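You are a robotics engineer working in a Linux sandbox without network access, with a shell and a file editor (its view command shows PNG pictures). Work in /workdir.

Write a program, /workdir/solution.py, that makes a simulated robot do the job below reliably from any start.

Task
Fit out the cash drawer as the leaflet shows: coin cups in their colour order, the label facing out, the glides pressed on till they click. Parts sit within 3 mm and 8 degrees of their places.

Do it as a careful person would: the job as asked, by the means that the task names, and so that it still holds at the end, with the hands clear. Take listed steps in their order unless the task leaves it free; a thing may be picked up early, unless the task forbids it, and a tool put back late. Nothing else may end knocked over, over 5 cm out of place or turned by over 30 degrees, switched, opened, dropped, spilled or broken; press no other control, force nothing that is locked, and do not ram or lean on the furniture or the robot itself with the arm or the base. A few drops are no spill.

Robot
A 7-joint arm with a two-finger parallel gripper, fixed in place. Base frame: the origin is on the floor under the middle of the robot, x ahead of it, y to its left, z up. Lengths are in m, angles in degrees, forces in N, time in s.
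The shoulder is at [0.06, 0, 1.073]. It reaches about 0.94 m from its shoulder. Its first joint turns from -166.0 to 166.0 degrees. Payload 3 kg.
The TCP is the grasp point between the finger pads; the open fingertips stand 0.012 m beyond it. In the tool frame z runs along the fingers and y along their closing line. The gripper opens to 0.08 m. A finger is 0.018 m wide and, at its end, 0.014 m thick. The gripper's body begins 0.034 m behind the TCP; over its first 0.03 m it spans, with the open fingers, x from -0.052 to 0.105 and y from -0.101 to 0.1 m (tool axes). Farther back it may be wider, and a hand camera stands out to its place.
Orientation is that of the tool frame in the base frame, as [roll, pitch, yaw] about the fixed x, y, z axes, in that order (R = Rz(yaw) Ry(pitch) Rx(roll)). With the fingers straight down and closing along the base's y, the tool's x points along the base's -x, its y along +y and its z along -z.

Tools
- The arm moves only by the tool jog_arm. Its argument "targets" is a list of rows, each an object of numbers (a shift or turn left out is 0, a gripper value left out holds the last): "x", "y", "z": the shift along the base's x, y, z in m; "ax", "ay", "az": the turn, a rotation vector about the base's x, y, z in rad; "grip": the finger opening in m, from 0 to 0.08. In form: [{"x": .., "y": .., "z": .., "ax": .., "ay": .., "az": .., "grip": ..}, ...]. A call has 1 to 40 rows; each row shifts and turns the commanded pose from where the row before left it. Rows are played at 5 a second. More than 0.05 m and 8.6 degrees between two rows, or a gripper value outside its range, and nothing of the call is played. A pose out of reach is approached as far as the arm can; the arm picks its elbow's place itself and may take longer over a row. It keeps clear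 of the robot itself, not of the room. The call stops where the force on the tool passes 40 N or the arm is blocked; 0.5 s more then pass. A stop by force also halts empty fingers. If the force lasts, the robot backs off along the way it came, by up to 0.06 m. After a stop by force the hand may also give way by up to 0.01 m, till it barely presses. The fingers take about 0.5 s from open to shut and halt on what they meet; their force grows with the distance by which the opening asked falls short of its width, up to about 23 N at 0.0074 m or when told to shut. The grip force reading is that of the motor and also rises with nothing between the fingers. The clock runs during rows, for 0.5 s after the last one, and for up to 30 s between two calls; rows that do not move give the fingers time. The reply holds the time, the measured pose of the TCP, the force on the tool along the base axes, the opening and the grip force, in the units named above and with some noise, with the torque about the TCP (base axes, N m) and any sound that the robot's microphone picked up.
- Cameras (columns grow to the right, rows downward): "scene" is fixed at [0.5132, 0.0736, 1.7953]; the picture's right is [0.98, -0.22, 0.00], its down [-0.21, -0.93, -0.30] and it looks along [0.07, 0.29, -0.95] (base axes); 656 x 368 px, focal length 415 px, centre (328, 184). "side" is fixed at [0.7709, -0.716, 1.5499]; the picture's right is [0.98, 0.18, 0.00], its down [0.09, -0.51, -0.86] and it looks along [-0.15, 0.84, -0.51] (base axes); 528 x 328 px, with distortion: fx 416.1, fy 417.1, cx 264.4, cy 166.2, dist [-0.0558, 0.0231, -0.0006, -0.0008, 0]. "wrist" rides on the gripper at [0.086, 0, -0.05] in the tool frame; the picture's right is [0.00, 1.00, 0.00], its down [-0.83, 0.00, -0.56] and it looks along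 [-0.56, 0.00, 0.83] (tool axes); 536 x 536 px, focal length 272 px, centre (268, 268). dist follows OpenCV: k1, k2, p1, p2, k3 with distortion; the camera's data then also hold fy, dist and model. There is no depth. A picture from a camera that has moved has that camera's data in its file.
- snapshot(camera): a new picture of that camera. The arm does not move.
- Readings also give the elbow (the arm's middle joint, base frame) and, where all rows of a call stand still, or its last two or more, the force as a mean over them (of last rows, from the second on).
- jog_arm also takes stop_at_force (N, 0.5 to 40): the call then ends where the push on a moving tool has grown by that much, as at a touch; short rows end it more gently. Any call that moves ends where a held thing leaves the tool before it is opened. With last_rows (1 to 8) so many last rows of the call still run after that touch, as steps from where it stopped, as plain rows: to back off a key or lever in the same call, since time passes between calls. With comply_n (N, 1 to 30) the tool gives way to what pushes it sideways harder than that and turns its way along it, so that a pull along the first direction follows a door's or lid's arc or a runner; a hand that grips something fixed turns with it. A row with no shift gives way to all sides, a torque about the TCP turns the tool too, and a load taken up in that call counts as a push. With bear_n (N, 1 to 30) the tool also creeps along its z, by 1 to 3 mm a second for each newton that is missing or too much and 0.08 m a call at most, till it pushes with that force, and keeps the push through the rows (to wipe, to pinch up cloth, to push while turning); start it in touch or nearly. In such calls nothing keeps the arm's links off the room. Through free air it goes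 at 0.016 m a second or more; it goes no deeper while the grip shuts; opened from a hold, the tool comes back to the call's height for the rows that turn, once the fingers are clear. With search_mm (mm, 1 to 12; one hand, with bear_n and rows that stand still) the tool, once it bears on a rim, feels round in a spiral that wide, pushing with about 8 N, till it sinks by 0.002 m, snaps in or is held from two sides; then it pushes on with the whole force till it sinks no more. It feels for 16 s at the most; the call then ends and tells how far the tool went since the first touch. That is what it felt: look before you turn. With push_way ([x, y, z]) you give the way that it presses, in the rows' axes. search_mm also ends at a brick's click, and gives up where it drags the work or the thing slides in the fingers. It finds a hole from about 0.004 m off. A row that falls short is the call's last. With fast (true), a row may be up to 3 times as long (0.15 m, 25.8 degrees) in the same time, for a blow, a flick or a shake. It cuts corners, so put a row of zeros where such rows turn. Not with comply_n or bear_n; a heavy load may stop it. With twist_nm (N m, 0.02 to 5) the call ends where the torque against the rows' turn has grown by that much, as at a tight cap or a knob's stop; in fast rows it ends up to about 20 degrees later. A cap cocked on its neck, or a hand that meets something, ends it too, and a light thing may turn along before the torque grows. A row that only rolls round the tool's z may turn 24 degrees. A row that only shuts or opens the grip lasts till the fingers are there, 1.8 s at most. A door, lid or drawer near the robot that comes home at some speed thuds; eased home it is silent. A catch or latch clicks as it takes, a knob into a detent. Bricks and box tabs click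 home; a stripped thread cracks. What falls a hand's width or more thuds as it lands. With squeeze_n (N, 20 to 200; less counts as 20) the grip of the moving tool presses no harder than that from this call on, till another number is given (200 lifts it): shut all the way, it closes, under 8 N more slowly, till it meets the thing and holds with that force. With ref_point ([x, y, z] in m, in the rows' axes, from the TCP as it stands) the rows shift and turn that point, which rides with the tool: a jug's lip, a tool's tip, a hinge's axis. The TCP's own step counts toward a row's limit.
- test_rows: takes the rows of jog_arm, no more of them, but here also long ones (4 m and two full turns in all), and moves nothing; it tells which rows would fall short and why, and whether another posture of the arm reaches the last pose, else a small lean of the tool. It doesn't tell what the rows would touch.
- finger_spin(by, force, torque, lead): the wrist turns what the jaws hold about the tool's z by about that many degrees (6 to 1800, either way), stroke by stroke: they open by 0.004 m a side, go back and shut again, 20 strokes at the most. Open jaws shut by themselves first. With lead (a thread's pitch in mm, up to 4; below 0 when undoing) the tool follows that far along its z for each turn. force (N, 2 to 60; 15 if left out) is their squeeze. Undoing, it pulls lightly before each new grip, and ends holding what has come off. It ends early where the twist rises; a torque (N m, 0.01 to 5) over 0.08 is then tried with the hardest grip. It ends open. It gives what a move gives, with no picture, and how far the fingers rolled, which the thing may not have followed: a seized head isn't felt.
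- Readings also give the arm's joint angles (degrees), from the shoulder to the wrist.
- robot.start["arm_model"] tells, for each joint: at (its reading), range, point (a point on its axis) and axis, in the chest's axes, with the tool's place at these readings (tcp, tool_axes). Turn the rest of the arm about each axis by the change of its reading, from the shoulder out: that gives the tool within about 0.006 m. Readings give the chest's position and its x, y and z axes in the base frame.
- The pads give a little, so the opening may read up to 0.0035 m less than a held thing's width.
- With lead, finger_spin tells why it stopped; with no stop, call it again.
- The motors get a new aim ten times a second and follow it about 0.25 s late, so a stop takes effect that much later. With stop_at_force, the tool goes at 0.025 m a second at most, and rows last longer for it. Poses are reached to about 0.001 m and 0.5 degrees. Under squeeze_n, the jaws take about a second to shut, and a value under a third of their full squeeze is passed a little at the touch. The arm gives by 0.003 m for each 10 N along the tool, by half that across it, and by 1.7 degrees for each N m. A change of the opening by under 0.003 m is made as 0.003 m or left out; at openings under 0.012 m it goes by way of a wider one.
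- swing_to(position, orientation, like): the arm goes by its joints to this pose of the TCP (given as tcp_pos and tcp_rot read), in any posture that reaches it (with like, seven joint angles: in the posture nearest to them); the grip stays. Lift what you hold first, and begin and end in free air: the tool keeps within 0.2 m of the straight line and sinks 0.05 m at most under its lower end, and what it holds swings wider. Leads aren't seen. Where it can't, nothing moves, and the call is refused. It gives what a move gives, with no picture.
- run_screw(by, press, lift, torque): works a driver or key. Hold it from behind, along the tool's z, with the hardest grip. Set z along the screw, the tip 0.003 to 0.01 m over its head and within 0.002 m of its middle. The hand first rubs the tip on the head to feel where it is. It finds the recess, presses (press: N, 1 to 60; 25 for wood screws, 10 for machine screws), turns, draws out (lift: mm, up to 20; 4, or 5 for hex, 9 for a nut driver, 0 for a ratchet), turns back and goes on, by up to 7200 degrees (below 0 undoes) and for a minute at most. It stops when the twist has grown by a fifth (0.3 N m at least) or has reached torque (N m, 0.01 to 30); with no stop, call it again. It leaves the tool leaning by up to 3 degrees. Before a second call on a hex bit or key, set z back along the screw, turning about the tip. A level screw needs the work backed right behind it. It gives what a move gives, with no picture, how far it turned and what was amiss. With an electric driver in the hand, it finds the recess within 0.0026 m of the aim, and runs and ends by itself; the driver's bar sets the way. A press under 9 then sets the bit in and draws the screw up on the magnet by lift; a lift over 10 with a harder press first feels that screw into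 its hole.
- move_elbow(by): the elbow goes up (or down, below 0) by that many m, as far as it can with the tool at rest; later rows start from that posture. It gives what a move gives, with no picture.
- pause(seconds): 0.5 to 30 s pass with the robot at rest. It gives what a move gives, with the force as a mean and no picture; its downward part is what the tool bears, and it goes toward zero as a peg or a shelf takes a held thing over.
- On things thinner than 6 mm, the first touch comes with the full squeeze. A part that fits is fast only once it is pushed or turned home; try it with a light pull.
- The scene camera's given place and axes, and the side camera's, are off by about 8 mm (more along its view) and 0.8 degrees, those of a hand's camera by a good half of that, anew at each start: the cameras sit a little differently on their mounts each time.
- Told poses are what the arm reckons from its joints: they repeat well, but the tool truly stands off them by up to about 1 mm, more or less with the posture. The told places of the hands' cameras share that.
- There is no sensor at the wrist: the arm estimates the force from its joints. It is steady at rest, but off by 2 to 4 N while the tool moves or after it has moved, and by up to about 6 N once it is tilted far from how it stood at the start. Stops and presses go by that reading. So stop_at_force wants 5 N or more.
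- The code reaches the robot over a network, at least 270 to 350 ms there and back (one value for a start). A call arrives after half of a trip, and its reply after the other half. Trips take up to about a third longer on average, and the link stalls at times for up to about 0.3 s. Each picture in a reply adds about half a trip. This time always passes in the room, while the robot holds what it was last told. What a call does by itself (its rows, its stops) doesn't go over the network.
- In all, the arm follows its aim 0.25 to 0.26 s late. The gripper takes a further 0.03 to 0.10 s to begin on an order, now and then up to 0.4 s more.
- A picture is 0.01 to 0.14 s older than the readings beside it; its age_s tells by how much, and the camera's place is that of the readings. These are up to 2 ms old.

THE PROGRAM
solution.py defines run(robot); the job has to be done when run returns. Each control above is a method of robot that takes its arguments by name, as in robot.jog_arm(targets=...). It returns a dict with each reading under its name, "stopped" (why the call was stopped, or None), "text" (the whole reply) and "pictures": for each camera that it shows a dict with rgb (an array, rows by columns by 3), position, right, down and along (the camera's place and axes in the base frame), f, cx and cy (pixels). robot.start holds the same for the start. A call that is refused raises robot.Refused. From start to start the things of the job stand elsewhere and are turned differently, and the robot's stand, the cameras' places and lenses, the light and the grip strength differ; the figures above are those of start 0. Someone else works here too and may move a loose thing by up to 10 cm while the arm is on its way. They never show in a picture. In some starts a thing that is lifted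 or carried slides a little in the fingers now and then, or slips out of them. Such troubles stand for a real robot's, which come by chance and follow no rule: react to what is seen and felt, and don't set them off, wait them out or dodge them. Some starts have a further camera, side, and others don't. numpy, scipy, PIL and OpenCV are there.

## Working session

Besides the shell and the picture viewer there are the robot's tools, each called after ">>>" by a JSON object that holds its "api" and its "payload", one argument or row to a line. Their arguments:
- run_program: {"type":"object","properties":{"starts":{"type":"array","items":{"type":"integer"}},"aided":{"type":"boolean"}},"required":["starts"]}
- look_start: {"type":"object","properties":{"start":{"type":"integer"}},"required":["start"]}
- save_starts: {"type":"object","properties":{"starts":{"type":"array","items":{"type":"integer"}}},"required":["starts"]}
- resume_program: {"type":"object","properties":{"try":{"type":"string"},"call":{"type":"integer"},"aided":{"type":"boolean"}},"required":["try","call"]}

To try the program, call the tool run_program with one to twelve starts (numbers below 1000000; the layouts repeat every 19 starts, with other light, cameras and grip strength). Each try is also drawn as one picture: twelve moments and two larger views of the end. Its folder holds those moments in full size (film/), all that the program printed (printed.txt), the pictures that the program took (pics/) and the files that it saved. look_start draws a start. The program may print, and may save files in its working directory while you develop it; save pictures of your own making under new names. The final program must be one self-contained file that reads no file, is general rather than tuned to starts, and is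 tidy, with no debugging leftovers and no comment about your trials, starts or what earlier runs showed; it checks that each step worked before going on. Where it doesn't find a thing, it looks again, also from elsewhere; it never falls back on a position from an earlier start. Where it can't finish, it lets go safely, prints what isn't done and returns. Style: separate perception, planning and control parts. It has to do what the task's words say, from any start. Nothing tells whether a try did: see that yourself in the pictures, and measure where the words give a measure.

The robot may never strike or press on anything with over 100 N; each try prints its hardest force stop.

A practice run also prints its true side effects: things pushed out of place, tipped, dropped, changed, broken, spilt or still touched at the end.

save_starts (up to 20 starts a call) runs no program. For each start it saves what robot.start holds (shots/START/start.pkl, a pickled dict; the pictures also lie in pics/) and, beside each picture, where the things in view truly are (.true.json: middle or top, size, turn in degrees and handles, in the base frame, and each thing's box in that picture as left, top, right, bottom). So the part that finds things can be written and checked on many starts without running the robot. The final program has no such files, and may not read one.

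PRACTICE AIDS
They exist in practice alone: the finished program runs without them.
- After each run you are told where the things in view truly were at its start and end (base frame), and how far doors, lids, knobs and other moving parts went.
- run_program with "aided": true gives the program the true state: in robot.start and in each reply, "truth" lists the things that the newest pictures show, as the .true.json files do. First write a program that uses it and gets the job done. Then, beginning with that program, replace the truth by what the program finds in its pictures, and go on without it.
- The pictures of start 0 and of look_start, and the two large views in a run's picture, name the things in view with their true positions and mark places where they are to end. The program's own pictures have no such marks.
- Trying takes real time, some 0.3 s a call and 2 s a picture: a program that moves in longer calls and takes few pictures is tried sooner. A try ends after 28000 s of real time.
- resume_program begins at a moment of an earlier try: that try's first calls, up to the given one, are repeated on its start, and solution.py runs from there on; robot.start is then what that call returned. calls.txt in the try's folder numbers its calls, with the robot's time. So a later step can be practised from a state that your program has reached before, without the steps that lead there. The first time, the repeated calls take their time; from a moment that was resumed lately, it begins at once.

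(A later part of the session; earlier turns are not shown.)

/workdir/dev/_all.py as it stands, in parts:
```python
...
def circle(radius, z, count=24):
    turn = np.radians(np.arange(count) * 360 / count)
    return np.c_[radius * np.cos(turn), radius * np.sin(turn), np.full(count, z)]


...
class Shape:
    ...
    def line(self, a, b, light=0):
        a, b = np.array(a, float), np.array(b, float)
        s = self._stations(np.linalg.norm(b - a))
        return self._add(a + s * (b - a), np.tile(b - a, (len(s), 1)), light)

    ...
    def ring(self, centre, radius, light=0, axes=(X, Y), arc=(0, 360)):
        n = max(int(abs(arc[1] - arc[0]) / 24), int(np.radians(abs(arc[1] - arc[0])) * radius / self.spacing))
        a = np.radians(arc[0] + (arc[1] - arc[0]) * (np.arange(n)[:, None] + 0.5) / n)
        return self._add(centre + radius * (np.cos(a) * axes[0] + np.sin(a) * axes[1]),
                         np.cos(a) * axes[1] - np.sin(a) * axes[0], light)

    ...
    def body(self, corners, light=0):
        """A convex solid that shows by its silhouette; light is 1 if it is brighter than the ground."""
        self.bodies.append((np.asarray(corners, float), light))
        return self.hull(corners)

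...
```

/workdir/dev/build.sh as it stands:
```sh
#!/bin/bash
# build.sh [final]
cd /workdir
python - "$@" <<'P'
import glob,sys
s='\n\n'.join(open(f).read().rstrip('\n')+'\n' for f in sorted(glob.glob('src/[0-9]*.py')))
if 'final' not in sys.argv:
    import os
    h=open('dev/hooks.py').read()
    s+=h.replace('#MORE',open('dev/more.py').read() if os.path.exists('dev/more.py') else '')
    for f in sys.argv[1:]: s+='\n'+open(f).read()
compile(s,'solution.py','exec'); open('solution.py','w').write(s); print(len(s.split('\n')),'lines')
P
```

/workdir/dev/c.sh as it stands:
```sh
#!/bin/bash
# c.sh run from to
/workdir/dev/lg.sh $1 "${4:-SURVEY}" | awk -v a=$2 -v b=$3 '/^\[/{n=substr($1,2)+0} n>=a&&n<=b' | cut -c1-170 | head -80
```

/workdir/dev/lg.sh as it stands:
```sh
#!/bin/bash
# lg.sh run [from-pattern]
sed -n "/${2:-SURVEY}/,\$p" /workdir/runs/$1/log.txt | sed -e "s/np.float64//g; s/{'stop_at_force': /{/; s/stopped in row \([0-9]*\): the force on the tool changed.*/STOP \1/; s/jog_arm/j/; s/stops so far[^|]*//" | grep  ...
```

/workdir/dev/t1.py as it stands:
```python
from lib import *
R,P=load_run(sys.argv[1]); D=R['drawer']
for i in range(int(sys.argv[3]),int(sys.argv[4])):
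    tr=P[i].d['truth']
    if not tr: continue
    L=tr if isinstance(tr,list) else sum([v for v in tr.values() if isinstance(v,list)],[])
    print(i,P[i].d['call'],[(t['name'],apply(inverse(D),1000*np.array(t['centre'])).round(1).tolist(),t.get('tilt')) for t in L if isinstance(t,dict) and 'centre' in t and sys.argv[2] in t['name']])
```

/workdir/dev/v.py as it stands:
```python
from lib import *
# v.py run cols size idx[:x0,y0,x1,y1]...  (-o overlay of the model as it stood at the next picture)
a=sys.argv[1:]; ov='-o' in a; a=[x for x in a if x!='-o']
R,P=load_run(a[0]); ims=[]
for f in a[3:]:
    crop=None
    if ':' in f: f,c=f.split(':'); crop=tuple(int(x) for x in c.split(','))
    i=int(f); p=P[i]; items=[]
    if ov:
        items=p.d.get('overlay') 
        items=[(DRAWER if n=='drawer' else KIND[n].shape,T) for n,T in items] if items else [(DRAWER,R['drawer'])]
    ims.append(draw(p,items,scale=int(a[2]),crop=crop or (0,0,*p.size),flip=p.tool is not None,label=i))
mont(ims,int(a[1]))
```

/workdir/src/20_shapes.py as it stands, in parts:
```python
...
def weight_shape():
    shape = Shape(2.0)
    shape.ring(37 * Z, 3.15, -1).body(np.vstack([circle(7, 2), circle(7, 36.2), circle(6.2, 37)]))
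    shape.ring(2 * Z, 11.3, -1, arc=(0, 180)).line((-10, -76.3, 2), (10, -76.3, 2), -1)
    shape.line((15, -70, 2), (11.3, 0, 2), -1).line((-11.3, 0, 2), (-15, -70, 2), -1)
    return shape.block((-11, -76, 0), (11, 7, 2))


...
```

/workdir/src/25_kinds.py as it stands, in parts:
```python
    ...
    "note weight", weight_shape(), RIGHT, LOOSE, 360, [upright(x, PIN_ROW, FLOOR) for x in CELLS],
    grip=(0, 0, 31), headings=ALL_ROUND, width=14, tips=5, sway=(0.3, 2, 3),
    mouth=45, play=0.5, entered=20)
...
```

```bash
cd /workdir && cat src/75_hand.py src/80_job.py dev/hooks.py dev/more.py dev/sm.py
```

```text
# ----------------------------------------------------------------------------
# Control: taking, carrying, fitting and pressing a part
# ----------------------------------------------------------------------------

TOUCH = 8.0
HOVER = 55.0

# How a part is offered to its place, round by round: the gap at which it is lined up, and the sidesteps tried.
OFFERS = [(2, [(0, 0)]),
          (5, [(0, 0), (0.8, 0), (-0.8, 0), (0, 0.7), (0, -0.7)]),
          (9, [(0, 0), (0.8, 0.7), (-0.8, 0.7), (0.8, -0.7), (-0.8, -0.7), (1.6, 0), (-1.6, 0), (0, 1.4), (0, -1.4)])]


class Hand:
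    """The arm among the things on the bench, with the part that it holds."""

    def __init__(self, arm, planner):
        self.arm, self.planner, self.bench = arm, planner, planner.bench
        self.part = self.held = None

    def travel(self, goal):
        body = hand_points(round(self.arm.opening))
        if self.part:
            body = np.vstack([body, apply(self.held, self.part.kind.corners)])
        if not self.arm.follow(self.planner.route(self.arm.tool, goal, body, 20 if self.part else 40)):
            raise Setback("the arm was stopped on its way")

    def rise(self, by, length=8):
        return self.arm.move(shifted(self.arm.tool, by * Z), length)

    def sink(self, by):
        return self.arm.move(shifted(self.arm.tool, -max(by, 0.0) * Z), 1.5, stop_at_force=TOUCH)

    def approach(self, goal, heights):
        """Comes down to these heights over the goal, one after the other; False at a touch."""
        for height in heights:
            stage = shifted(goal, height * Z)
            if not self.arm.steer(stage, np.clip((self.arm.tool[2, 3] - stage[2, 3]) / 4, 1.0, 5.0), stop_at_force=TOUCH):
                return False
        return True

    def line_up(self, goal, within):
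        """Backs off and comes in again till the tool stands right at the goal; False at a touch."""
        arm, away = self.arm, self.bench.drawer[:3, :3] @ (3, -1.5, 4)
        for _ in range(8):
            error = change(arm.tool, goal)
            if np.linalg.norm(error[:2]) < within and abs(error[3:]).max() < 0.45:
                break
            aim = moved(arm.tool, error * 0.5)
            if not arm.follow([shifted(aim, away), shifted(aim, away), aim], stop_at_force=TOUCH):
                return False
        return True

    def picture(self):
        return self.arm.picture().mounted(self.bench.mount)

    def look(self, *view):
        self.travel(self.planner.viewpoint(*view))
        self.arm.grip(80)
        return self.picture()

    def sight(self, part, grip):
        """Hovers over a part and measures it; tells whether it stands about as was thought."""
        kind = part.kind
        before = levelled(part.pose, kind.grip) @ grip
        self.travel(shifted(before, HOVER * Z) @ pose(57 * X * (kind is LONG_DIVIDER)))
        self.arm.grip(kind.opening)
        if not self.bench.refit(part, self.picture()):
            raise Setback(f"the {kind.name} is not where it was")
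        return abs(change(before, levelled(part.pose, kind.grip) @ grip)).max() < 5

    def take(self, part, grip):
        arm, kind = self.arm, part.kind
        if not self.approach(levelled(part.pose, kind.grip) @ grip, (26, 16, 6, 0)):
            raise Setback(f"the fingers met something over the {kind.name}")
        arm.grip(0)
        if not kind.grasped(arm.opening):
            arm.grip(kind.opening)
            raise Setback(f"the fingers missed the {kind.name}")
        miss = change(np.eye(4), inverse(arm.tool) @ part.pose @ grip)
        self.part, self.held = part, offset(miss * (1, 0, 1, 0, 1, 0)) @ inverse(grip)
        self.bench.vacate(part)
        if not self.rise(20, 4):
            raise Setback(f"the {kind.name} did not come up")

    def holding(self):
        if self.part and not self.part.kind.grasped(self.arm.opening):
            self.part = None
        return self.part is not None

    def height(self):
        """The height of the held part's foot in the drawer's frame."""
        return (self.arm.tool @ self.held)[2, 3] - self.bench.drawer[2, 3]

    def confirm_hold(self):
        name = self.part.kind.name
        if not self.holding():
            raise Setback(f"the {name} slipped out")

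    def measure(self):
        """Looks at the held part and the drawer together; gives the drawer's pose."""
        part, picture = self.part, self.picture()
        self.confirm_hold()
        if not part.kind.is_long:
            self.held = self.bench.in_hand(part, picture, self.held)
        part.pose = picture.tool @ self.held
        return self.bench.drawer_in(picture)

    def lower(self, goal, mouth, entered, lowest=0.0):
        """Lowers the held part toward a pose, and tries round it till its foot has come below entered."""
        kind, place = self.part.kind, inverse(self.bench.drawer) @ goal
        entry, lowest = shifted(place, (mouth - place[2, 3]) * Z), max(lowest, place[2, 3] - 1.5)
        for gap, sidesteps in OFFERS:
            self.travel(self.bench.drawer @ shifted(entry, (max(0.0, RIM - mouth) + 14) * Z) @ inverse(self.held))
            drawer = self.measure()
            for x, y in sidesteps:
                tool = drawer @ shifted(entry, (x, y, gap)) @ inverse(self.held)
                if self.approach(tool, (5, 0)) and self.line_up(tool, kind.play):
                    self.sink(self.height() - lowest)
                if self.height() > entered and gap > 5 and x == y == 0 and not kind.is_plate:
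                    self.arm.feel(3.0, 10)
                    self.sink(self.height() - lowest)
                self.confirm_hold()
                if self.height() < entered:
                    return
                self.rise(mouth + gap + 7 - self.height(), 3)
        raise Setback(f"the {kind.name} does not go in")

    def insert(self, goal):
        """Puts the held part into its place in the drawer and lets go."""
        kind = self.part.kind
        self.lower(goal, kind.mouth, kind.entered, kind.lowest)
        self.release(goal)

    def set_down(self, spot):
        """Stands the held part on a board, or in its slot there, and lets go."""
        level = spot[2, 3] - self.bench.drawer[2, 3]
        self.lower(spot, level + SLOT_DEPTH, level + 9)
        self.release(spot)

    def release(self, at):
        self.arm.grip(self.part.kind.opening)
        self.part.pose, self.part = at, None
        self.rise(30)

    def press(self, part, force):
        """Presses on a part with the fingertips; gives how far it then stands above its place."""
        arm, tool = self.arm, self.planner.press_pose(part, self.arm.tool)
        arm.grip(50 if part.kind is PULL else 0)
        arm.move(shifted(tool, (arm.tool[2, 3] - tool[2, 3]) * Z), 8)
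        if self.approach(tool, (14,)):
            arm.steer(shifted(tool, -(force / 2 + 4) * Z), 1.2, stop_at_force=force)
        else:
            arm.move(shifted(arm.tool, (tool[2, 3] - 6 - arm.tool[2, 3]) * Z), 1.2, stop_at_force=force)
        proud = arm.tool[2, 3] - tool[2, 3] - 0.8
        self.rise(25)
        return proud

    def withdraw(self):
        """Puts back what it holds, and comes up clear of everything."""
        if self.holding():
            self.set_down(self.part.home)
        self.rise(max(0.0, self.bench.drawer[2, 3] + SKYLINE + 30 - self.arm.tool[2, 3]))
# ----------------------------------------------------------------------------
# Control: the steps of the job
# ----------------------------------------------------------------------------

# A view is the point looked at, the heading, the distance and the lean, in the drawer's frame.
OVERVIEW = ((0, -20, 30), 90, 300, 0)
SURVEY = [(AHEAD, ((0, -150, 30), 90, 200, 0)), (None, ((150, -40, 30), 10, 230, 0)),
          (RIGHT, ((300, -50, 20), 10, 270, -15)), (RIGHT, ((290, -60, 20), 90, 280, -15)),
          (LEAFLET, ((90, 170, 100), 90, 240, 25)),
          (LEFT, ((-290, -60, 20), 90, 280, -15)), (LEFT, ((-300, -50, 20), 180, 280, -15)),
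          (None, ((-140, -40, 30), 180, 230, 15)), (AHEAD, ((0, -130, 30), 270, 200, -15))]


class Job:
    def __init__(self, robot):
        self.arm, self.reach = Arm(robot), Reach(robot.start)
        self.cameras = list(robot.start["pictures"])
        self.bench = Bench(self.arm.picture())
        self.planner = Planner(self.reach, self.bench)
        self.hand = Hand(self.arm, self.planner)
        self.order = None

    def find_drawer(self):
        """Spots the drawer with all cameras, from several stands of the arm if need be, and confirms it from near."""
        arm, reach = self.arm, self.reach
        ahead = reach.bearing(arm.tool[:3, 3])
        for turn in (0, -45, 45, 0, -90, 90):
            for guess in spot_drawer([arm.picture(camera) for camera in self.cameras], reach.shoulder)[:2]:
                self.bench.drawer = guess
                picture = self.hand.look(*OVERVIEW)
                sight = catch_drawer(picture, guess, 42)
                if sight:
                    return picture, *sight
            stand = reach.posture(hand_pose(apply(upright(*reach.shoulder, ahead + turn), (330, 0, 90)), ahead + turn))
            arm.move(shifted(arm.tool, max(0.0, stand[2] - arm.tool[2, 3]) * Z), 40)
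            arm.follow(self.planner.sweep(reach.posture(arm.tool), stand, 40))
        raise Setback("the drawer was not found")

    def survey(self):
        """Looks at the drawer from all round to measure it and the camera; finds the parts and reads the leaflet."""
        bench, sights = self.bench, [self.find_drawer()]
        overview, seen, _ = sights[0]
        guess, pictures = upright(*seen[:3, 3], yaw_of(seen)), collections.defaultdict(list, {AHEAD: [overview]})
        for subject, view in SURVEY:
            bench.mount, bench.drawer = calibrate(sights, guess)
            self.arm.raise_elbow()
            picture = self.hand.look(*view)
            pictures[subject].append(picture)
            sight = catch_drawer(picture, bench.drawer, 15)
            if sight:
                sights.append((picture, *sight))
        bench.mount, bench.drawer = calibrate(sights, guess)
        for picture in itertools.chain(*pictures.values()):
            picture.mounted(bench.mount)
        bench.balance(overview)
        for kind in KINDS:
            bench.search(kind, pictures[kind.store], kind.store)
        self.order = read_cup_order(pictures[LEAFLET][0], bench.drawer, bench.white)

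    def read_leaflet(self):
        """Looks at the leaflet from other sides till the cups' order is clear."""
        for x, distance in ((130, 170), (0, 200), (-120, 190), (60, 300)):
            if self.order is None:
                picture = self.hand.look((x, 160, 80), 90, distance, 25)
                self.order = read_cup_order(picture, self.bench.drawer, self.bench.white)
        if self.order is None:
            raise Setback("the cups' order could not be read")

    def find(self, kind, colour):
        """The nearest spare part of a kind; if none is known, it is looked for on its board and then all round."""
        home = np.reshape(kind.store, (2, 2)).mean(1)
        spots = [home, *sorted(grid((-300, 0, 300), (-150, 40)), key=lambda spot: np.linalg.norm(spot - home))]
        for x, y in spots:
            if not self.bench.spare(kind, colour):
                pictures = [self.hand.look((x, y, 20), heading, 280, -15) for heading in (90, 10 if x > 0 else 180)]
                self.bench.review(pictures, (x - 220, x + 220, y - 220, y + 220))
        if not self.bench.spare(kind, colour):
            raise Setback(f"no {kind.name} was found")
        return min(self.bench.spare(kind, colour), key=lambda part: np.linalg.norm(part.pose[:3, 3] - self.reach.shoulder))

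    def fetch(self, part, goal):
        """Takes a part so that it can be put at the goal, by way of a stopover if need be; gives the goal as turned."""
        for _ in range(5):
            hold = self.planner.hold(part, part.pose, goal)
            grip, target = hold or self.planner.stopover(part, goal)
            if self.hand.sight(part, grip):
                self.hand.take(part, grip)
                if hold:
                    return target
                self.hand.set_down(target)
        raise Setback(f"the {part.kind.name} could not be taken")

    def secure(self, part, goal, clicks):
        """Presses a part home or looks how it stands; tells whether it is in its place."""
        hand, kind = self.hand, part.kind
        if not kind.push:
            hand.rise(HOVER - 30)
            picture = hand.picture()
            if not self.bench.refit(part, picture):
                return False
            error = change(self.bench.drawer_in(picture) @ inverse(self.bench.drawer) @ goal, part.pose)
            return np.linalg.norm(error[:2]) < 3 and abs(error[2]) < 2.5 and np.linalg.norm(error[3:]) < 6
        for force in (kind.push, kind.push + 5, min(2 * kind.push, 38)):
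            proud = hand.press(part, force)
            if abs(proud) < 1.8 and (kind is not GLIDE or self.arm.clicks > clicks):
                return True
            if not -1.8 < proud < 14:
                break
        return abs(proud) < 0.7

    def fit(self, kind, place, colour):
        """Fits one part, and starts over if that goes wrong."""
        for tries_left in range(5, -1, -1):
            part = self.find(kind, colour)
            try:
                goal = self.fetch(part, self.bench.drawer @ place)
                clicks = self.arm.clicks
                self.hand.insert(goal)
                part.fitted = self.secure(part, goal, clicks)
                if part.fitted:
                    return
            except Setback:
                if not tries_left:
                    raise
                self.hand.withdraw()
                self.bench.doubt(part)
        raise Setback(f"the {kind.name} does not sit in its place")

    def run(self):
        self.survey()
        self.read_leaflet()
        for kind in KINDS:
            for i, place in enumerate(kind.places):
                self.fit(kind, place, self.order[i] if kind is CUP else None)
        self.hand.travel(self.planner.viewpoint(*OVERVIEW))

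    def give_up(self):
        """Lets go of what the hand holds, if need be just where a touch bears it, and backs away."""
        hand = self.hand
        if self.bench.drawer is None:
            return
        try:
            hand.withdraw()
        except Setback:
            if hand.holding():
                hand.sink(hand.height())
                hand.release(self.arm.tool @ hand.held)
            hand.rise(SKYLINE)

    def undone(self):
        counts = {kind: len(kind.places) - sum(p.kind is kind and p.fitted for p in self.bench.parts) for kind in KINDS}
        return ", ".join(f"{count} {kind.name}{'s' * (count > 1)}" for kind, count in counts.items() if count)


def run(robot):
    job = Job(robot)
    try:
        job.run()
    except (Setback, robot.Refused) as trouble:
        print(f"Stopped: {trouble}.")
        with contextlib.suppress(robot.Refused):
            job.give_up()
    print(f"Not fitted: {job.undone()}." if job.undone() else "The drawer is fitted out.")


# ---- dev hooks
import pickle as _pk, time as _time
_LOG=open('log.txt','w'); _SH=[]; _ST={}
np.set_printoptions(suppress=True,linewidth=200,precision=2)
def log(*a): print(*a,file=_LOG,flush=True)
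class _Robot:
    def __init__(s,r): s.r=r; s.start=r.start; s.Refused=r.Refused; s.n=0; s.clock=0; s.truth=None
    def __getattr__(s,name):
        def call(**k):
            out=getattr(s.r,name)(**k); s.n+=1; s.clock=out.get('clock',s.clock)
            if name=='snapshot':
                s.truth=out.get('truth'); j=_ST.get('job'); arm=_ST.get('arm')
                d=dict(out['pictures'][k['camera']]); d.update(camera=k['camera'],call=s.n,truth=s.truth,tool=arm.tool,opening=arm.opening,joints=arm.joints)
                if j: d.update(mount=j.bench.mount,drawer=j.bench.drawer,parts=[(p.kind.name,p.pose.copy(),p.fitted) for p in j.bench.parts])
                _SH.append(d); log(f'[{s.n}] pic {len(_SH)-1} t={s.clock} q={arm.joints}')
            elif name!='pause' or 'sound' in out['text']:
                extra=[l for l in out['text'].split('\n') if not any(l.startswith(w) for w in ('clock','tcp_','force','wrist_t','opening','finger_f','joint','elbow','chest','mean force','truth'))]
                j=_ST.get('job'); at=''
                if j and j.bench.drawer is not None and 'tcp_pos' in out: at=apply(inverse(j.bench.drawer),1000*np.array(out['tcp_pos']))
                log(f'[{s.n}] {name}',len(k.get('targets',())),{a:b for a,b in k.items() if a!='targets'} or '',at,'F',out.get('force'),'op',out.get('opening'),' | '.join(extra)[:300])
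            return out
        return call
def _wrap(owner,name,after):
    f=owner[name] if isinstance(owner,dict) else getattr(owner,name)
    def g(*a,**k):
        try: r=f(*a,**k)
        except Setback as e:
            log('  SETBACK in',name,e); raise
        after(r,*a,**k); return r
    if isinstance(owner,dict): owner[name]=g
    else: setattr(owner,name,g)
def _six(T): return np.r_[T[:3,3],turn_of(T)]
_G=globals()
_wrap(Arm,'__init__',lambda r,s,*a:_ST.update(arm=s))
_wrap(Job,'__init__',lambda r,s,*a:_ST.update(job=s))
_wrap(_G,'calibrate',lambda r,s,g:log('  calib',len(s),_six(r[0]),r[1][:3,3],round(yaw_of(r[1]),3)))
_wrap(_G,'catch_drawer',lambda r,p,g,room:log('  catch',r and (_six(inverse(g)@r[0]),round(r[1].support,2),r[1].count)))
_wrap(_G,'spot_drawer',lambda r,*a:log('  spot',[(T[:3,3].round(),round(yaw_of(T))) for T in r[:3]]))
#MORE
_run=run
def run(robot):
    t=_time.process_time(); R=_ST['robot']=_Robot(robot)
    try: _run(R)
    except Exception:
        import traceback; log(traceback.format_exc()); print(traceback.format_exc()[-600:])
    finally:
        j=_ST.get('job'); _pk.dump(dict(shots=_SH,start={k:v for k,v in robot.start.items() if k!='pictures'},mount=j and j.bench.mount,drawer=j and j.bench.drawer),open('data.pkl','wb')); log('cpu',_time.process_time()-t)
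def _loc(T): return inverse(_ST['job'].bench.drawer)@T
def _truth(part):
    tr=_ST['robot'].truth
    if not tr: return ''
    L=tr if isinstance(tr,list) else sum([v for v in tr.values() if isinstance(v,list)],[])
    c=np.vstack(part.kind.shape.corners); mid=apply(part.pose,(c.min(0)+c.max(0))/2); D=_ST['job'].bench.drawer
    L=[t for t in L if isinstance(t,dict) and 'centre' in t and part.kind.name.split()[-1] in t['name']]
    if not L: return ''
    t=min(L,key=lambda t:np.linalg.norm(1000*np.array(t['centre'])-mid))
    return f"est-true {(mid-1000*np.array(t['centre']))@D[:3,:3]} tilt {t['tilt']}"
def _ov(*it): _SH[-1].setdefault('overlay',[]).extend(it)
_fits=[]
_wrap(_G,'fit_edges',lambda r,*a,**k:_fits.append(r))
def _refit(f):
    def g(s,part,picture):
        b=part.pose; _fits.clear(); r=f(s,part,picture); _ov((part.kind.name,part.pose))
        log('  refit',part.kind.name,r,_six(inverse(b)@part.pose),[(round(x.support,2),x.count) for x in _fits],_truth(part)); return r
    return g
Bench.refit=_refit(Bench.refit)
def _inhand(f):
    def g(s,part,picture,held):
        _fits.clear(); r=f(s,part,picture,held); _ov((part.kind.name,picture.tool@r))
        log('  in_hand',_six(inverse(held)@r),[(round(x.support,2),x.count) for x in _fits],_truth(dataclasses.replace(part,pose=picture.tool@r))); return r
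    return g
Bench.in_hand=_inhand(Bench.in_hand)
def _din(r,s,p):
    _ov(('drawer',r)); at=p.tool[:3,3].copy(); at[2]=s.drawer[2,3]+50; q=apply(inverse(s.drawer),at)
    log('  drawer_in',apply(inverse(s.drawer)@r,q)-q,turn_of(inverse(s.drawer)@r),round(_fits[-1].support,2),_fits[-1].count)
_wrap(Bench,'drawer_in',_din)
_wrap(Hand,'press',lambda r,s,p,f:log('  PRESSED',p.kind.name,f,round(r,2)))
_wrap(Job,'secure',lambda r,s,p,g,c:log('  SECURE',p.kind.name,r,_six(inverse(g)@p.pose)))
for _n in ('travel','sight','measure','set_down'): _wrap(Hand,_n,lambda *a:0)
_wrap(Job,'fetch',lambda *a:0)
_wrap(Hand,'set_down',lambda r,s,T:log('  SET DOWN',_six(_loc(T))))
_wrap(Bench,'review',lambda r,s,*a:log('  REVIEW',[(p.kind.name,_loc(p.pose)[:3,3].round().tolist()) for p in s.parts if not p.fitted]))
_wrap(Hand,'lower',lambda r,s,p,*a:log('  INSERTED',s.part.kind.name,_six(inverse(p)@s.arm.tool@s.held)))
_wrap(Hand,'take',lambda r,s,p,g:log('  TAKEN',p.kind.name,p.colour,_six(_loc(p.pose)),'heading',round(wrap(yaw_of(_loc(s.arm.tool))+180)),'lean',round(180-tilt_of(s.arm.tool)),_six(s.held@g)))
_wrap(Job,'survey',lambda r,s:log('  SURVEY',s.order,len(s.bench.parts)))
import sys,re,glob
# sm.py runprefix : one line per anomaly
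for d in sorted(glob.glob('/workdir/runs/'+sys.argv[1]+'*'),key=lambda s:int(s.split('start')[-1])):
    L=open(d+'/log.txt').read().split('\n'); name=d.split('/')[-1]; out=[]; kind=''; blocked=0; call=''; pr=[]; t=0
    for l in L:
        m=re.match(r'\[(\d+)\]',l)
        if m: call=m.group(1)
        m=re.search(r' t=([\d.]+)',l)
        if m: t=float(m.group(1))
        if 'TAKEN' in l: kind=l.split('TAKEN ')[1].split(' [')[0].replace(' None',''); blocked=0; c0=call
        if l.startswith('[') and "'stop_at_force': 8" in l and 'force on the tool' in l: blocked+=1
        if 'search_mm' in l: out.append(f'{call}:feel {kind}')
        if 'INSERTED' in l and blocked>(1 if 'label' not in l else 0): out.append(f'{call}:{kind} {blocked} touches')
        if 'SETBACK in' in l and not re.search('in (fetch|set_down) ',l) or 'in fetch' in l and 'gripped' in l: out.append(f'{call}:'+l.split('SETBACK in ')[1])
        if 'left the tool' in l: out.append(f'{call}:SLIP {kind} '+l.split('F [')[0].split('  ')[-1])
        if 'passed its limit' in l or 'blocked' in l: out.append(f'{call}:HARD '+l.split('|')[-1][:70])
        if 'SECURE' in l and 'False' in l: out.append(f'{call}:'+l.strip()[:70])
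        if 'SET DOWN' in l: out.append(f'{call}:stopover')
        if 'in_hand' in l:
            v=[float(x) for x in re.search(r'in_hand \[(.*?)\]',l).group(1).split()]
            if abs(v[2])>1.6: out.append(f'{call}:slide {kind} {v[2]} '+l.split(']',2)[-1][-42:])
        if 'PRESSED' in l: pr.append(float(l.split()[-1]))
        if 'heard' in l and 'snap' not in l: out.append(f'{call}:'+l[l.index('heard'):][:30])
        if 'SURVEY' in l and not l.endswith('19'): out.append(l.strip())
        if 'Traceback' in l: out.append('CRASH')
    snaps=sum('heard: snap' in l for l in L)
    print(name,f'calls {call} t {t:.0f} snaps {snaps} presses {len(pr)} [{min(pr or [0])},{max(pr or [0])}]',open(d+'/printed.txt').read().strip()[-160:].replace('\n',' '))
    for o in out: print('     ',o)
```

```bash
cd /workdir && python - <<'E'
s=open('src/20_shapes.py').read()
s=s.replace("""shape.ring(2 * Z, 11.3, -1, arc=(0, 180)).line((-10, -76.3, 2), (10, -76.3, 2), -1)
    shape.line((15, -70, 2), (11.3, 0, 2), -1).line((-11.3, 0, 2), (-15, -70, 2), -1)""","""shape.ring(2 * Z, 11.1, -1, arc=(0, 180)).line((-8, -76.1, 2), (8, -76.1, 2), -1)
    shape.line((14.5, -64, 2), (11.1, 0, 2), -1).line((-11.1, 0, 2), (-14.5, -64, 2), -1)""")
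s=s.replace("shape.ring(37 * Z, 3.15, -1).body(np.vstack([circle(7, 2), circle(7, 36.2), circle(6.2, 37)]))","shape.ring(36.8 * Z, 3.25, -1).body(np.vstack([circle(7, 2), circle(7, 36.1), circle(6.2, 36.9)]))")
open('src/20_shapes.py','w').write(s)
s=open('src/25_kinds.py').read()
s=s.replace("tips=5, sway=(0.3, 2, 3)","tips=5, sway=(0.3, 1.2, 3)")
open('src/25_kinds.py','w').write(s)
E
dev/build.sh; nproc
```

```text
1642 lines
2
```

>>> {"api": "run_program", "payload": {
  "starts": [0,1,2,3,5,6,7,8,9,11,12,13],
  "aided": true
}}

```text
start 0: the simulator could not run this start; take another

start 1: the simulator could not run this start; take another

start 2: the simulator could not run this start; take another

start 3: the simulator could not run this start; take another

start 5: the simulator could not run this start; take another

start 6: the simulator could not run this start; take another

start 7: the simulator could not run this start; take another

start 8: the simulator could not run this start; take another

start 9: the simulator could not run this start; take another

start 11: the program ran to its end; ended at 569 s after 248 calls; force stops 0; side effects: none; picture: runs/016_start11/film.png
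truly, at the start (base frame, m): long divider middle [0.235, 0.62, 0.767], turned 45.0 degrees; cross divider middle [0.319, 0.534, 0.767], turned 45.0 degrees; cross divider middle [0.291, 0.562, 0.767], turned 45.0 degrees; cross divider middle [0.262, 0.59, 0.767], turned 45.0 degrees; yellow coin cup middle [0.668, 0.239, 0.775], turned -41.0 degrees; note weight middle [0.626, 0.064, 0.77], turned 176.0 degrees; red coin cup middle [0.518, 0.136, 0.775], turned 99.0 degrees; note weight middle [0.705, 0.118, 0.77], turned 34.0 degrees; green coin cup middle [0.713, 0.291, 0.775], turned -45.0 degrees; note weight middle [0.744, 0.186, 0.77], turned 49.0 degrees; blue coin cup middle [0.593, 0.189, 0.775], turned -42.0 degrees; note weight middle [0.78, 0.225, 0.77], turned 42.0 degrees; drawer lock middle [0.446, 0.205, 0.767], turned -45.0 degrees; drawer pull middle [0.366, 0.28, 0.759], turned -45.0 degrees; cash label middle [0.292, 0.363, 0.764], turned -45.0 degrees; drawer glide middle [0.186, 0.475, 0.764], turned -109.0 degrees
truly, at the end (base frame, m): long divider middle [0.246, 0.608, 0.765], turned 45.0 degrees; cross divider middle [0.319, 0.534, 0.767], turned 45.0 degrees; cross divider middle [0.291, 0.562, 0.767], turned 45.0 degrees; cross divider middle [0.262, 0.591, 0.767], turned 45.0 degrees; yellow coin cup middle [0.668, 0.239, 0.775], turned -41.0 degrees; note weight middle [0.626, 0.064, 0.77], turned 176.0 degrees; red coin cup middle [0.518, 0.136, 0.775], turned 99.0 degrees; note weight middle [0.705, 0.118, 0.77], turned 34.0 degrees; green coin cup middle [0.713, 0.291, 0.775], turned -45.0 degrees; note weight middle [0.744, 0.186, 0.77], turned 49.0 degrees; blue coin cup middle [0.593, 0.189, 0.775], turned -42.0 degrees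; note weight middle [0.78, 0.225, 0.77], turned 42.0 degrees; drawer lock middle [0.446, 0.205, 0.767], turned -45.0 degrees; drawer pull middle [0.366, 0.28, 0.759], turned -45.0 degrees; cash label middle [0.292, 0.363, 0.764], turned -45.0 degrees; drawer glide middle [0.186, 0.475, 0.764], turned -109.0 degrees
Stopped: the long divider does not go in.
Not fitted: 1 long divider, 3 cross dividers, 4 note weights, 4 coin cups, 1 lock, 1 label, 1 pull, 4 glides.

start 12: the simulator could not run this start; take another

start 13: the simulator could not run this start; take another
```

```bash
cd /workdir; ls runs | tail -15; ls -la runs/016_start11 runs/016_start0 2>&1 | head -30; df -h /workdir /tmp | head; free -m; du -sh runs; python dev/sm.py 016_start11
```

```text
015_start22
015_start25
015_start4
016_start0
016_start1
016_start11
016_start12
016_start13
016_start2
016_start3
016_start5
016_start6
016_start7
016_start8
016_start9
runs/016_start0:
total 100
drwxr-xr-x  4 agent agent  4096 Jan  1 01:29 .
drwxr-xr-x 41 agent agent  4096 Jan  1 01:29 ..
drwxr-xr-x  2 agent agent  4096 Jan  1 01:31 .link
-rw-r--r--  1 agent agent  3596 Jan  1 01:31 log.txt
drwxr-xr-x  2 agent agent  4096 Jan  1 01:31 pics
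-rw-r--r--  1 agent agent     0 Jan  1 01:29 printed.txt
-rw-r--r--  1 agent agent 79176 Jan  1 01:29 solution.py

runs/016_start11:
total 21416
drwxr-xr-x  4 agent agent     4096 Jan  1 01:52 .
drwxr-xr-x 41 agent agent     4096 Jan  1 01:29 ..
-rw-r--r--  1 agent agent     4772 Jan  1  1970 calls.txt
-rw-r--r--  1 agent agent 20317574 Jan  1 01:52 data.pkl
drwxr-xr-x  2 agent agent     4096 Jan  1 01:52 film
-rw-r--r--  1 agent agent  1461791 Jan  1  1970 film.png
-rw-r--r--  1 agent agent    28691 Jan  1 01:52 log.txt
drwxr-xr-x  2 agent agent     4096 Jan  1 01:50 pics
-rw-r--r--  1 agent agent      152 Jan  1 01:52 printed.txt
-rw-r--r--  1 agent agent    79176 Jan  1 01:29 solution.py
Filesystem      Size  Used Avail Use% Mounted on
/dev/vda        252G  2.6G   79G   4% /
/dev/vda        252G  2.6G   79G   4% /
               total        used        free      shared  buff/cache   available
Mem:            3984         322        3703          13         164        3661
Swap:              0           0           0
1.1G	runs
016_start11 calls 248 t 498 snaps 0 presses 0 [0,0] Stopped: the long divider does not go in. Not fitted: 1 long divider, 3 cross dividers, 4 note weights, 4 coin cups, 1 lock, 1 label, 1 pull, 4 glides.
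      121:lower the long divider does not go in
      183:lower the long divider does not go in
      244:lower the long divider does not go in
```

```bash
cd /workdir && for d in runs/016_start*; do echo $d $(wc -l < $d/log.txt) $(tail -1 $d/log.txt | cut -c1-100) $(stat -c %y $d/log.txt | cut -c12-19); done; dmesg 2>/dev/null | tail -5; dev/c.sh 016_start11 44 125
```

```text
runs/016_start0 47 calib 10 [-0.49 -3.78 7.12 0.09 0.27 -0.4 ] [613.25 458.1 739.73] -44.941 01:31:51
runs/016_start1 46 calib 10 [ 0.27 -1.85 1.05 -0.07 -0.13 -0.18] [542.5 458.16 739.3 ] -44.943 01:31:47
runs/016_start11 265 cpu 82.730207617 01:52:15
runs/016_start12 47 calib 10 [-1.35 0.99 -7.26 -0.58 -0.29 0.53] [542.18 458.31 738.95] -44.924 01:31:47
runs/016_start13 48 calib 10 [ 1.65 0.61 -11.92 0.35 -0.16 -0.28] [471.66 458.52 739.02] -44.977 01:31:10
runs/016_start2 46 calib 10 [-5.15 -2.46 5.4 0.08 -0.5 -0.16] [614.04 387.8 739.4 ] -45.036 01:31:25
runs/016_start3 47 calib 10 [-3.36 2.53 -5.51 -0.05 -0.12 -0.29] [542.83 386.91 739.02] -44.943 01:31:05
runs/016_start5 46 calib 10 [-1.44 -3.62 -4.5 -0.08 -0.22 -0.09] [472.32 316.6 738.9 ] -44.979 01:31:46
runs/016_start6 46 calib 10 [ 0.22 0.94 3.42 0.05 -0.49 -0.14] [578.66 493.17 738.94] -44.967 01:31:50
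runs/016_start7 48 calib 10 [ 3.42 2.74 5.22 0.07 0.22 -0.03] [507.94 351.31 738.57] -45.005 01:31:54
runs/016_start8 45 calib 10 [ 2.32 -4.59 -5.54 0.02 0. -0.42] [508.21 423.4 739.92] -45.043 01:31:08
runs/016_start9 48 calib 10 [-1.12 -2.92 -3.39 0.08 0.2 -0.28] [577.5 422.48 738.61] -45.012 01:31:55
[44] j 4 {8.0} [-332.61  -53.07   57.25] F [0.2, -0.5, 0.6] op 0.0151 
[45] j 5 {8.0} [-332.39  -52.15   46.75] F [0.1, 0.7, 1.0] op 0.0151 
[46] j 5 {8.0} [-331.55  -52.72   41.45] F [-0.5, -0.2, 0.9] op 0.0151 
[47] j 1  [-331.48  -52.79   41.35] F [-0.5, -0.4, 1.5] op 0.0019 
[48] j 5  [-331.69  -52.72   61.65] F [-1.7, 0.6, -1.8] op 0.0017 
  TAKEN long divider None [-332.29  -52.72    5.01   -0.      0.    -89.94] heading 90 lean 0 [-0.07  0.    0.34  0.   -0.1   0.  ]
[49] j 21  [  0.38 -45.57 103.25] F [0.0, 1.1, 0.5] op 0.0017 
[51] pic 15 t=101.8 q=[65.1, 26.0, -21.3, 122.5, 16.6, 34.0, 76.7]
  drawer_in [ 0.27 -0.08 -0.2 ] [0.03 0.   0.08] 0.93 514
[52] j 5 {8.0} [  0.23 -46.98  96.15] F [-0.4, 0.5, 1.1] op 0.0017 
[53] j 4 {8.0} [ -0.05 -46.84  91.25] F [0.3, 1.4, -0.4] op 0.0017 
[54] j 34 {8.0} [  0.52 -47.26  55.65] F [0.5, 0.3, 1.8] op 0.0017 STOP 27
[55] j 15  [  0.45 -47.05  97.65] F [-0.7, 0.1, -1.8] op 0.0017 
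[56] j 3  [ -0.33 -45.57 103.55] F [0.5, 1.4, 0.6] op 0.0017 
[58] pic 16 t=120.2 q=[64.7, 25.8, -20.8, 122.8, 16.1, 33.8, 77.5]
  drawer_in [ 0.18  0.03 -0.14] [ 0.03 -0.02  0.11] 0.93 509
[59] j 5 {8.0} [  0.16 -46.77  99.25] F [0.0, 0.7, 0.6] op 0.0017 
[60] j 4 {8.0} [ -0.4  -46.77  94.15] F [-0.2, -0.5, 1.3] op 0.0017 
[61] j 36 {8.0} [  0.16 -47.19  55.55] F [-0.4, 0.6, 2.0] op 0.0017 STOP 29
[62] j 16  [ -0.26 -46.91 101.95] F [0.1, -0.2, -0.6] op 0.0017 
[63] j 3 {8.0} [  0.94 -46.98  98.75] F [-0.9, 1.4, 0.5] op 0.0017 
[64] j 4 {8.0} [  0.73 -47.05  94.65] F [-1.7, -0.3, 0.4] op 0.0017 
[65] j 36 {8.0} [  0.73 -47.34  55.45] F [-0.6, -1.4, 2.7] op 0.0017 STOP 29
[66] j 16  [  0.31 -46.77 101.95] F [0.5, 1.4, -2.2] op 0.0017 
[67] j 3 {8.0} [ -0.4  -46.77  99.05] F [0.9, -0.5, -0.6] op 0.0017 
[68] j 5 {8.0} [ -0.4  -46.63  94.05] F [-1.1, -0.1, 1.9] op 0.0017 
[69] j 36 {8.0} [  0.16 -46.91  55.55] F [-0.5, 0.9, 1.2] op 0.0017 STOP 30
[70] j 16  [  0.31 -46.63 102.15] F [-1.4, -0.3, -2.3] op 0.0017 
[71] j 3 {8.0} [  0.38 -45.99  98.75] F [-1.0, 0.0, 0.8] op 0.0017 
[72] j 5 {8.0} [  0.02 -46.34  94.65] F [-0.5, -0.6, 0.9] op 0.0017 
[73] j 36 {8.0} [ -0.19 -46.84  55.85] F [-3.7, -1.9, 1.8] op 0.0017 STOP 29
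[74] j 16  [  0.45 -45.92 101.05] F [-1.9, -1.3, -3.2] op 0.0017 
[75] j 3 {8.0} [  0.45 -47.19  99.15] F [-2.2, 0.9, -1.9] op 0.0017 
[76] j 5 {8.0} [ -0.26 -47.76  93.55] F [0.0, 1.3, -0.6] op 0.0017 
[77] j 36 {8.0} [ -0.19 -47.26  55.75] F [0.4, 0.7, 1.3] op 0.0017 STOP 29
[78] j 16  [ -0.33 -47.97 100.45] F [-0.9, 0.2, -1.5] op 0.0017 
[79] j 3  [ -0.33 -46.41 103.15] F [0.1, 1.2, -0.4] op 0.0017 
[81] pic 17 t=198.3 q=[62.2, 25.6, -18.5, 122.6, 14.3, 34.1, 78.7]
  drawer_in [-0.    0.34 -0.21] [ 0.01 -0.01  0.11] 0.95 522
[82] j 1 {8.0} [  0.16 -46.63 103.85] F [-1.1, 0.8, 0.0] op 0.0017 
[83] j 5 {8.0} [ -0.26 -46.49  98.05] F [-0.9, 0.7, -0.5] op 0.0017 
[84] j 39 {8.0} [  0.16 -46.91  55.95] F [-1.1, -0.8, 2.7] op 0.0017 STOP 32
[85] j 17  [ -0.47 -46.56 104.65] F [-0.2, 0.6, -2.4] op 0.0017 
[86] j 2 {8.0} [  0.94 -45.43 103.35] F [-0.9, 1.1, -2.7] op 0.0017 
[87] j 5 {8.0} [  0.8  -46.13  98.25] F [-0.4, 1.4, -0.1] op 0.0017 
[88] j 39 {8.0} [  0.66 -46.7   55.55] F [-1.9, 0.2, 0.7] op 0.0017 STOP 31
[89] j 17  [  0.87 -46.06 104.75] F [-1.4, 0.8, -2.5] op 0.0017 
[90] j 3 {8.0} [ -1.46 -45.57 103.85] F [-1.2, -0.3, -0.4] op 0.0017 
[91] j 5 {8.0} [ -1.39 -46.2   97.75] F [0.6, 0.9, -0.1] op 0.0017 
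[92] j 3 {8.0} [ -1.04 -46.41  97.95] F [0.6, 0.9, 1.0] op 0.0017 
[93] j 3 {8.0} [ -1.25 -45.78  98.25] F [0.6, 1.1, -0.3] op 0.0017 
[94] j 39 {8.0} [ -0.26 -46.34  72.75] F [-1.9, -0.8, -0.6] op 0.0017 STOP 19
[95] j 11  [ -0.47 -45.71 105.65] F [-1.5, -0.3, -1.4] op 0.0017 
[96] j 3 {8.0} [  0.66 -46.84 103.85] F [0.1, 1.4, -0.5] op 0.0017 
[97] j 5 {8.0} [  0.16 -46.49  98.05] F [0.3, 0.8, 0.4] op 0.0017 
[98] j 3 {8.0} [  0.16 -46.77  98.15] F [0.0, -0.5, -1.3] op 0.0017 
[99] j 3 {8.0} [  0.52 -47.12  97.55] F [-0.8, 0.7, -0.3] op 0.0017 
[100] j 38 {8.0} [  0.45 -46.63  55.95] F [-1.1, -0.5, 2.9] op 0.0017 STOP 31
[101] j 17  [  0.73 -46.63 104.85] F [-1.8, 0.7, -2.5] op 0.0017 
[102] j 3 {8.0} [ -0.97 -47.62 103.05] F [-0.5, 0.2, -2.1] op 0.0017 
[103] j 5 {8.0} [ -0.76 -47.26  98.75] F [-0.7, -0.1, -0.7] op 0.0017 
[104] j 39 {8.0} [ -0.26 -46.77  55.95] F [0.1, -0.4, 0.0] op 0.0017 STOP 32
[105] j 17  [ -0.61 -46.98 105.15] F [-2.0, 0.3, -2.1] op 0.0017 
[106] j 3 {8.0} [  1.79 -46.56 103.05] F [-0.3, 0.6, 0.4] op 0.0017 
[107] j 5 {8.0} [  1.79 -46.56  98.05] F [-1.0, 0.3, 0.6] op 0.0017 
[108] j 39 {8.0} [  1.65 -46.56  55.75] F [-0.4, 0.5, 0.4] op 0.0017 STOP 32
[109] j 17  [  1.37 -46.7  105.25] F [-1.0, -0.3, -2.7] op 0.0017 
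[110] j 4 {8.0} [ -1.6  -46.27 102.45] F [-0.7, -0.4, -1.0] op 0.0017 
[111] j 4 {8.0} [ -1.6  -46.13  98.35] F [-1.0, 0.9, 0.7] op 0.0017 
[112] j 39 {8.0} [ -1.6  -45.85  86.35] F [-0.4, 0.5, 2.6] op 0.0017 STOP 12
[113] j 7  [ -1.89 -45.85 105.35] F [-0.5, 2.0, -2.2] op 0.0017 
[114] j 3 {8.0} [ -0.19 -45.85 102.65] F [-1.2, 0.1, 0.4] op 0.0017 
[115] j 5 {8.0} [ -0.19 -44.58  98.75] F [-0.6, -0.4, 0.7] op 0.0017 
[116] j 39 {8.0} [ -2.59 -44.86  88.35] F [-2.4, 1.8, 2.3] op 0.0017 STOP 10
[117] j 6  [  0.24 -45.   104.65] F [-0.6, 0.2, -2.6] op 0.0017 
[118] j 4 {8.0} [  0.09 -47.83 102.85] F [0.3, 0.7, -1.2] op 0.0017 
[119] j 4 {8.0} [  0.09 -47.55  98.45] F [0.1, 1.3, 0.2] op 0.0017 
[120] j 39 {8.0} [ -0.12 -47.19  55.55] F [-0.9, 1.2, 2.1] op 0.0017 STOP 32
[121] j 17  [ -0.12 -47.62 105.45] F [-0.1, 0.9, -1.6] op 0.0017 
  SETBACK in lower the long divider does not go in
```

```bash
cd /workdir && grep -h "INSERTED long" runs/01[45]*/log.txt; dev/c.sh 015_start4 44 60;  dev/c.sh 016_start11 36 46; dev/c.sh 016_start11 122 150; dev/c.sh 016_start11 180 190;
```

```text
  INSERTED long divider [ 0.11 -0.29  0.38  0.    0.1  -0.05]
  INSERTED long divider [-0.61  0.24 -0.1   0.1   0.    0.16]
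  INSERTED long divider [ 0.32 -0.34  0.01 -0.1  -0.2   0.  ]
  INSERTED long divider [-0.27  0.16 -0.03  0.1  -0.1  -0.16]
  INSERTED long divider [-0.22 -0.12 -0.15  0.   -0.    0.17]
  INSERTED long divider [-0.24 -0.78  0.06 -0.1  -0.    0.17]
  INSERTED long divider [ 0.62 -0.46  0.26  0.    0.1  -0.26]
[45] pic 14 t=107.7 q=[56.5, 25.1, 22.1, 125.7, -17.2, 32.0, 46.3]
  refit long divider True [ 0.26 -0.69  0.06 -0.    0.    0.03] [((0.89), 249)] est-true [-0.54  1.05 -0.1 ] tilt 0
[46] j 13 {8.0} [-331.17  -51.96   66.16] F [0.1, -1.1, 1.3] op 0.0153 
[47] j 5 {8.0} [-331.8   -52.73   57.26] F [-0.8, -1.9, 1.8] op 0.0153 
[48] j 5 {8.0} [-332.44  -51.96   47.46] F [-0.1, -1.0, 1.3] op 0.0153 
[49] j 5 {8.0} [-332.44  -52.1    40.86] F [1.5, -1.0, 1.1] op 0.0153 
[50] j 1  [-332.09  -52.03   40.86] F [1.9, -1.6, 0.8] op 0.002 
[51] j 5  [-332.37  -52.45   60.66] F [0.6, -1.7, -0.6] op 0.002 
  TAKEN long divider None [-331.92  -52.25    5.06   -0.      0.     89.96] heading 90 lean 0 [ 0.22  0.   -0.2   0.   -0.1   0.  ]
[52] j 21  [  1.4  -47.57 103.36] F [0.7, -0.8, 0.4] op 0.002 
[54] pic 15 t=126.3 q=[41.9, 18.0, 1.1, 133.6, -0.2, 28.4, 88.1]
  drawer_in [ 0.43 -0.16 -0.13] [-0.02 -0.09  0.05] 0.92 450
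[55] j 5 {8.0} [  0.41 -46.86  95.96] F [0.9, -1.1, 0.8] op 0.002 
[56] j 4 {8.0} [  0.2  -46.64  89.86] F [0.2, -1.6, 0.2] op 0.002 
[57] j 34 {8.0} [  0.91 -47.21  42.06] F [-1.9, -2.8, 5.9] op 0.002 
  INSERTED long divider [ 0.62 -0.46  0.26  0.    0.1  -0.26]
[58] j 1  [  0.9  -47.35  41.96] F [-0.7, -1.6, 1.7] op 0.015 
[59] j 5  [  0.83 -47.14  77.36] F [1.4, -1.4, -0.3] op 0.015 
[60] j 1  [  0.98 -47.14  77.26] F [1.4, -1.4, -0.4] op 0.0 
[39] j 26  [-331.89 -111.69   95.35] F [0.3, -0.6, -1.0] op 0.0799 
[40] j 1  [-332.03 -111.27   96.05] F [0.4, -0.9, 0.0] op 0.0151 
[42] pic 14 t=80.9 q=[77.4, 28.2, -0.5, 117.4, 0.2, 34.6, 31.7]
  refit long divider True [-0.06  0.01  0.01 -0.   -0.    0.03] [((0.99), 286)] est-true [-0.74  0.99 -0.64] tilt 0
[43] j 14 {8.0} [-332.32  -52.79   66.15] F [-0.6, -0.3, -0.2] op 0.0151 
[44] j 4 {8.0} [-332.61  -53.07   57.25] F [0.2, -0.5, 0.6] op 0.0151 
[45] j 5 {8.0} [-332.39  -52.15   46.75] F [0.1, 0.7, 1.0] op 0.0151 
[46] j 5 {8.0} [-331.55  -52.72   41.45] F [-0.5, -0.2, 0.9] op 0.0151 
[122] j 19  [-331.69  -52.3   102.65] F [-0.1, 1.3, 1.8] op 0.0017 
[124] pic 18 t=334.3 q=[67.6, 34.4, 6.9, 105.4, -5.3, 40.5, 32.6]
  drawer_in [-0.41  0.29  0.06] [0.02 0.01 0.02] 0.96 89
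[125] j 9 {8.0} [-333.1   -52.15   67.75] F [0.3, 0.5, 0.6] op 0.0017 STOP 9
[126] j 2  [-333.03  -51.94   67.75] F [-0.1, -1.6, 8.1] op 0.0017 
[127] j 5  [-332.32  -53.36   99.05] F [0.7, -0.4, 0.3] op 0.0017 
[129] pic 19 t=343.2 q=[67.9, 34.8, 6.9, 105.3, -6.3, 40.5, 33.3]
  drawer_in [-0.31  0.08 -0.1 ] [0.01 0.   0.01] 0.97 85
[130] j 7 {8.0} [-332.11  -53.14   63.85] F [-0.3, 0.7, 0.7] op 0.0017 
[131] j 5 {8.0} [-332.75  -52.08   58.95] F [0.7, -0.1, 0.5] op 0.0017 
[132] j 3 {8.0} [-332.11  -52.72   59.25] F [-1.0, 0.0, -0.8] op 0.0017 
[133] j 13 {8.0} [-332.04  -52.93   54.75] F [-0.3, 0.9, 1.1] op 0.0017 STOP 7
[134] j 4  [-332.39  -52.72   66.35] F [-0.5, 0.1, -2.9] op 0.0017 
[135] j 3 {8.0} [-332.11  -52.86   64.55] F [-0.6, 0.0, -1.3] op 0.0017 
[136] j 5 {8.0} [-332.04  -53.07   58.25] F [-1.3, 0.6, 0.2] op 0.0017 
[137] j 13 {8.0} [-332.11  -52.72   54.45] F [0.6, -1.4, 0.6] op 0.0017 STOP 6
[138] j 4  [-332.18  -52.93   66.55] F [0.2, 0.9, -1.3] op 0.0017 
[139] j 3 {8.0} [-333.1   -52.72   63.95] F [2.2, -1.9, 1.2] op 0.0017 
[140] j 5 {8.0} [-332.96  -52.72   59.55] F [0.4, -1.7, 2.2] op 0.0017 
[141] j 14 {8.0} [-332.68  -52.44   54.75] F [-0.3, -0.5, 1.5] op 0.0017 STOP 8
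[142] j 4  [-332.61  -52.22   66.25] F [-1.3, -0.2, -1.8] op 0.0017 
[143] j 3 {8.0} [-332.82  -53.14   64.35] F [-1.5, -0.8, -0.7] op 0.0017 
[144] j 5 {8.0} [-332.68  -52.01   58.85] F [0.5, -2.4, 2.2] op 0.0017 
[145] j 13 {8.0} [-332.61  -52.08   54.65] F [-0.3, -0.6, 0.5] op 0.0017 STOP 7
[146] j 4  [-332.89  -51.94   66.15] F [1.1, -0.2, -2.2] op 0.0017 
[147] j 3 {8.0} [-332.47  -52.93   64.65] F [0.4, -1.1, -2.2] op 0.0017 
[148] j 5 {8.0} [-332.82  -53.57   59.25] F [2.1, -1.3, 0.7] op 0.0017 
[149] j 13 {8.0} [-332.75  -53.36   54.75] F [0.7, -0.8, 1.8] op 0.0017 STOP 6
[150] j 4  [-332.96  -53.14   66.15] F [0.2, 0.6, -1.5] op 0.0017 
[180] j 5 {8.0} [-331.97  -53.43   63.55] F [-0.4, 1.1, -0.1] op 0.0017 
[181] j 3 {8.0} [-332.33  -54.2    63.65] F [0.6, -1.3, -0.3] op 0.0017 
[182] j 16 {8.0} [-332.33  -54.49   54.65] F [0.1, 0.3, 1.2] op 0.0017 STOP 10
[183] j 6  [-332.61  -54.91   69.75] F [0.6, 0.7, -1.5] op 0.0017 
  SETBACK in lower the long divider does not go in
  SETBACK in set_down the long divider does not go in
  SETBACK in set_down the long divider does not go in
[184] j 5  [-332.32  -51.94  103.45] F [-0.2, 0.2, 0.3] op 0.0017 
[186] pic 21 t=450.6 q=[66.1, 34.5, 8.7, 105.3, -7.3, 40.7, 33.4]
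  drawer_in [-0.24  0.2   0.19] [ 0.02 -0.01  0.02] 0.99 86
[187] j 9 {8.0} [-333.45  -51.38   67.55] F [-0.6, 0.4, 1.6] op 0.0017 STOP 9
[188] j 2  [-333.17  -51.66   67.55] F [-1.5, -1.8, 7.6] op 0.0017 
[189] j 5  [-331.33  -53.22   98.85] F [-1.0, 1.0, 0.3] op 0.0017 
```

View /workdir/runs/016_start11/film.png

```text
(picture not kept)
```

```bash
cd /workdir && python dev/v.py 016_start11 3 536 14 15 16 17 18 19 && python dev/t1.py 016_start11 "long divider" 13 22
```

```text
13 38 [('long divider', [-331.5, -53.7, 27.6], 0)]
14 42 [('long divider', [-331.5, -53.7, 27.6], 0)]
15 51 [('long divider', [0.1, -46.3, 76.6], 0)]
16 58 [('long divider', [-0.6, -47.0, 76.6], 0)]
17 81 [('long divider', [0.1, -46.3, 75.6], 0)]
18 124 [('long divider', [-331.5, -52.3, 75.6], 1)]
19 129 [('long divider', [-331.5, -53.7, 71.6], 0)]
20 153 [('long divider', [-333.0, -53.7, 75.6], 0)]
21 186 [('long divider', [-332.3, -53.0, 76.6], 0)]
```

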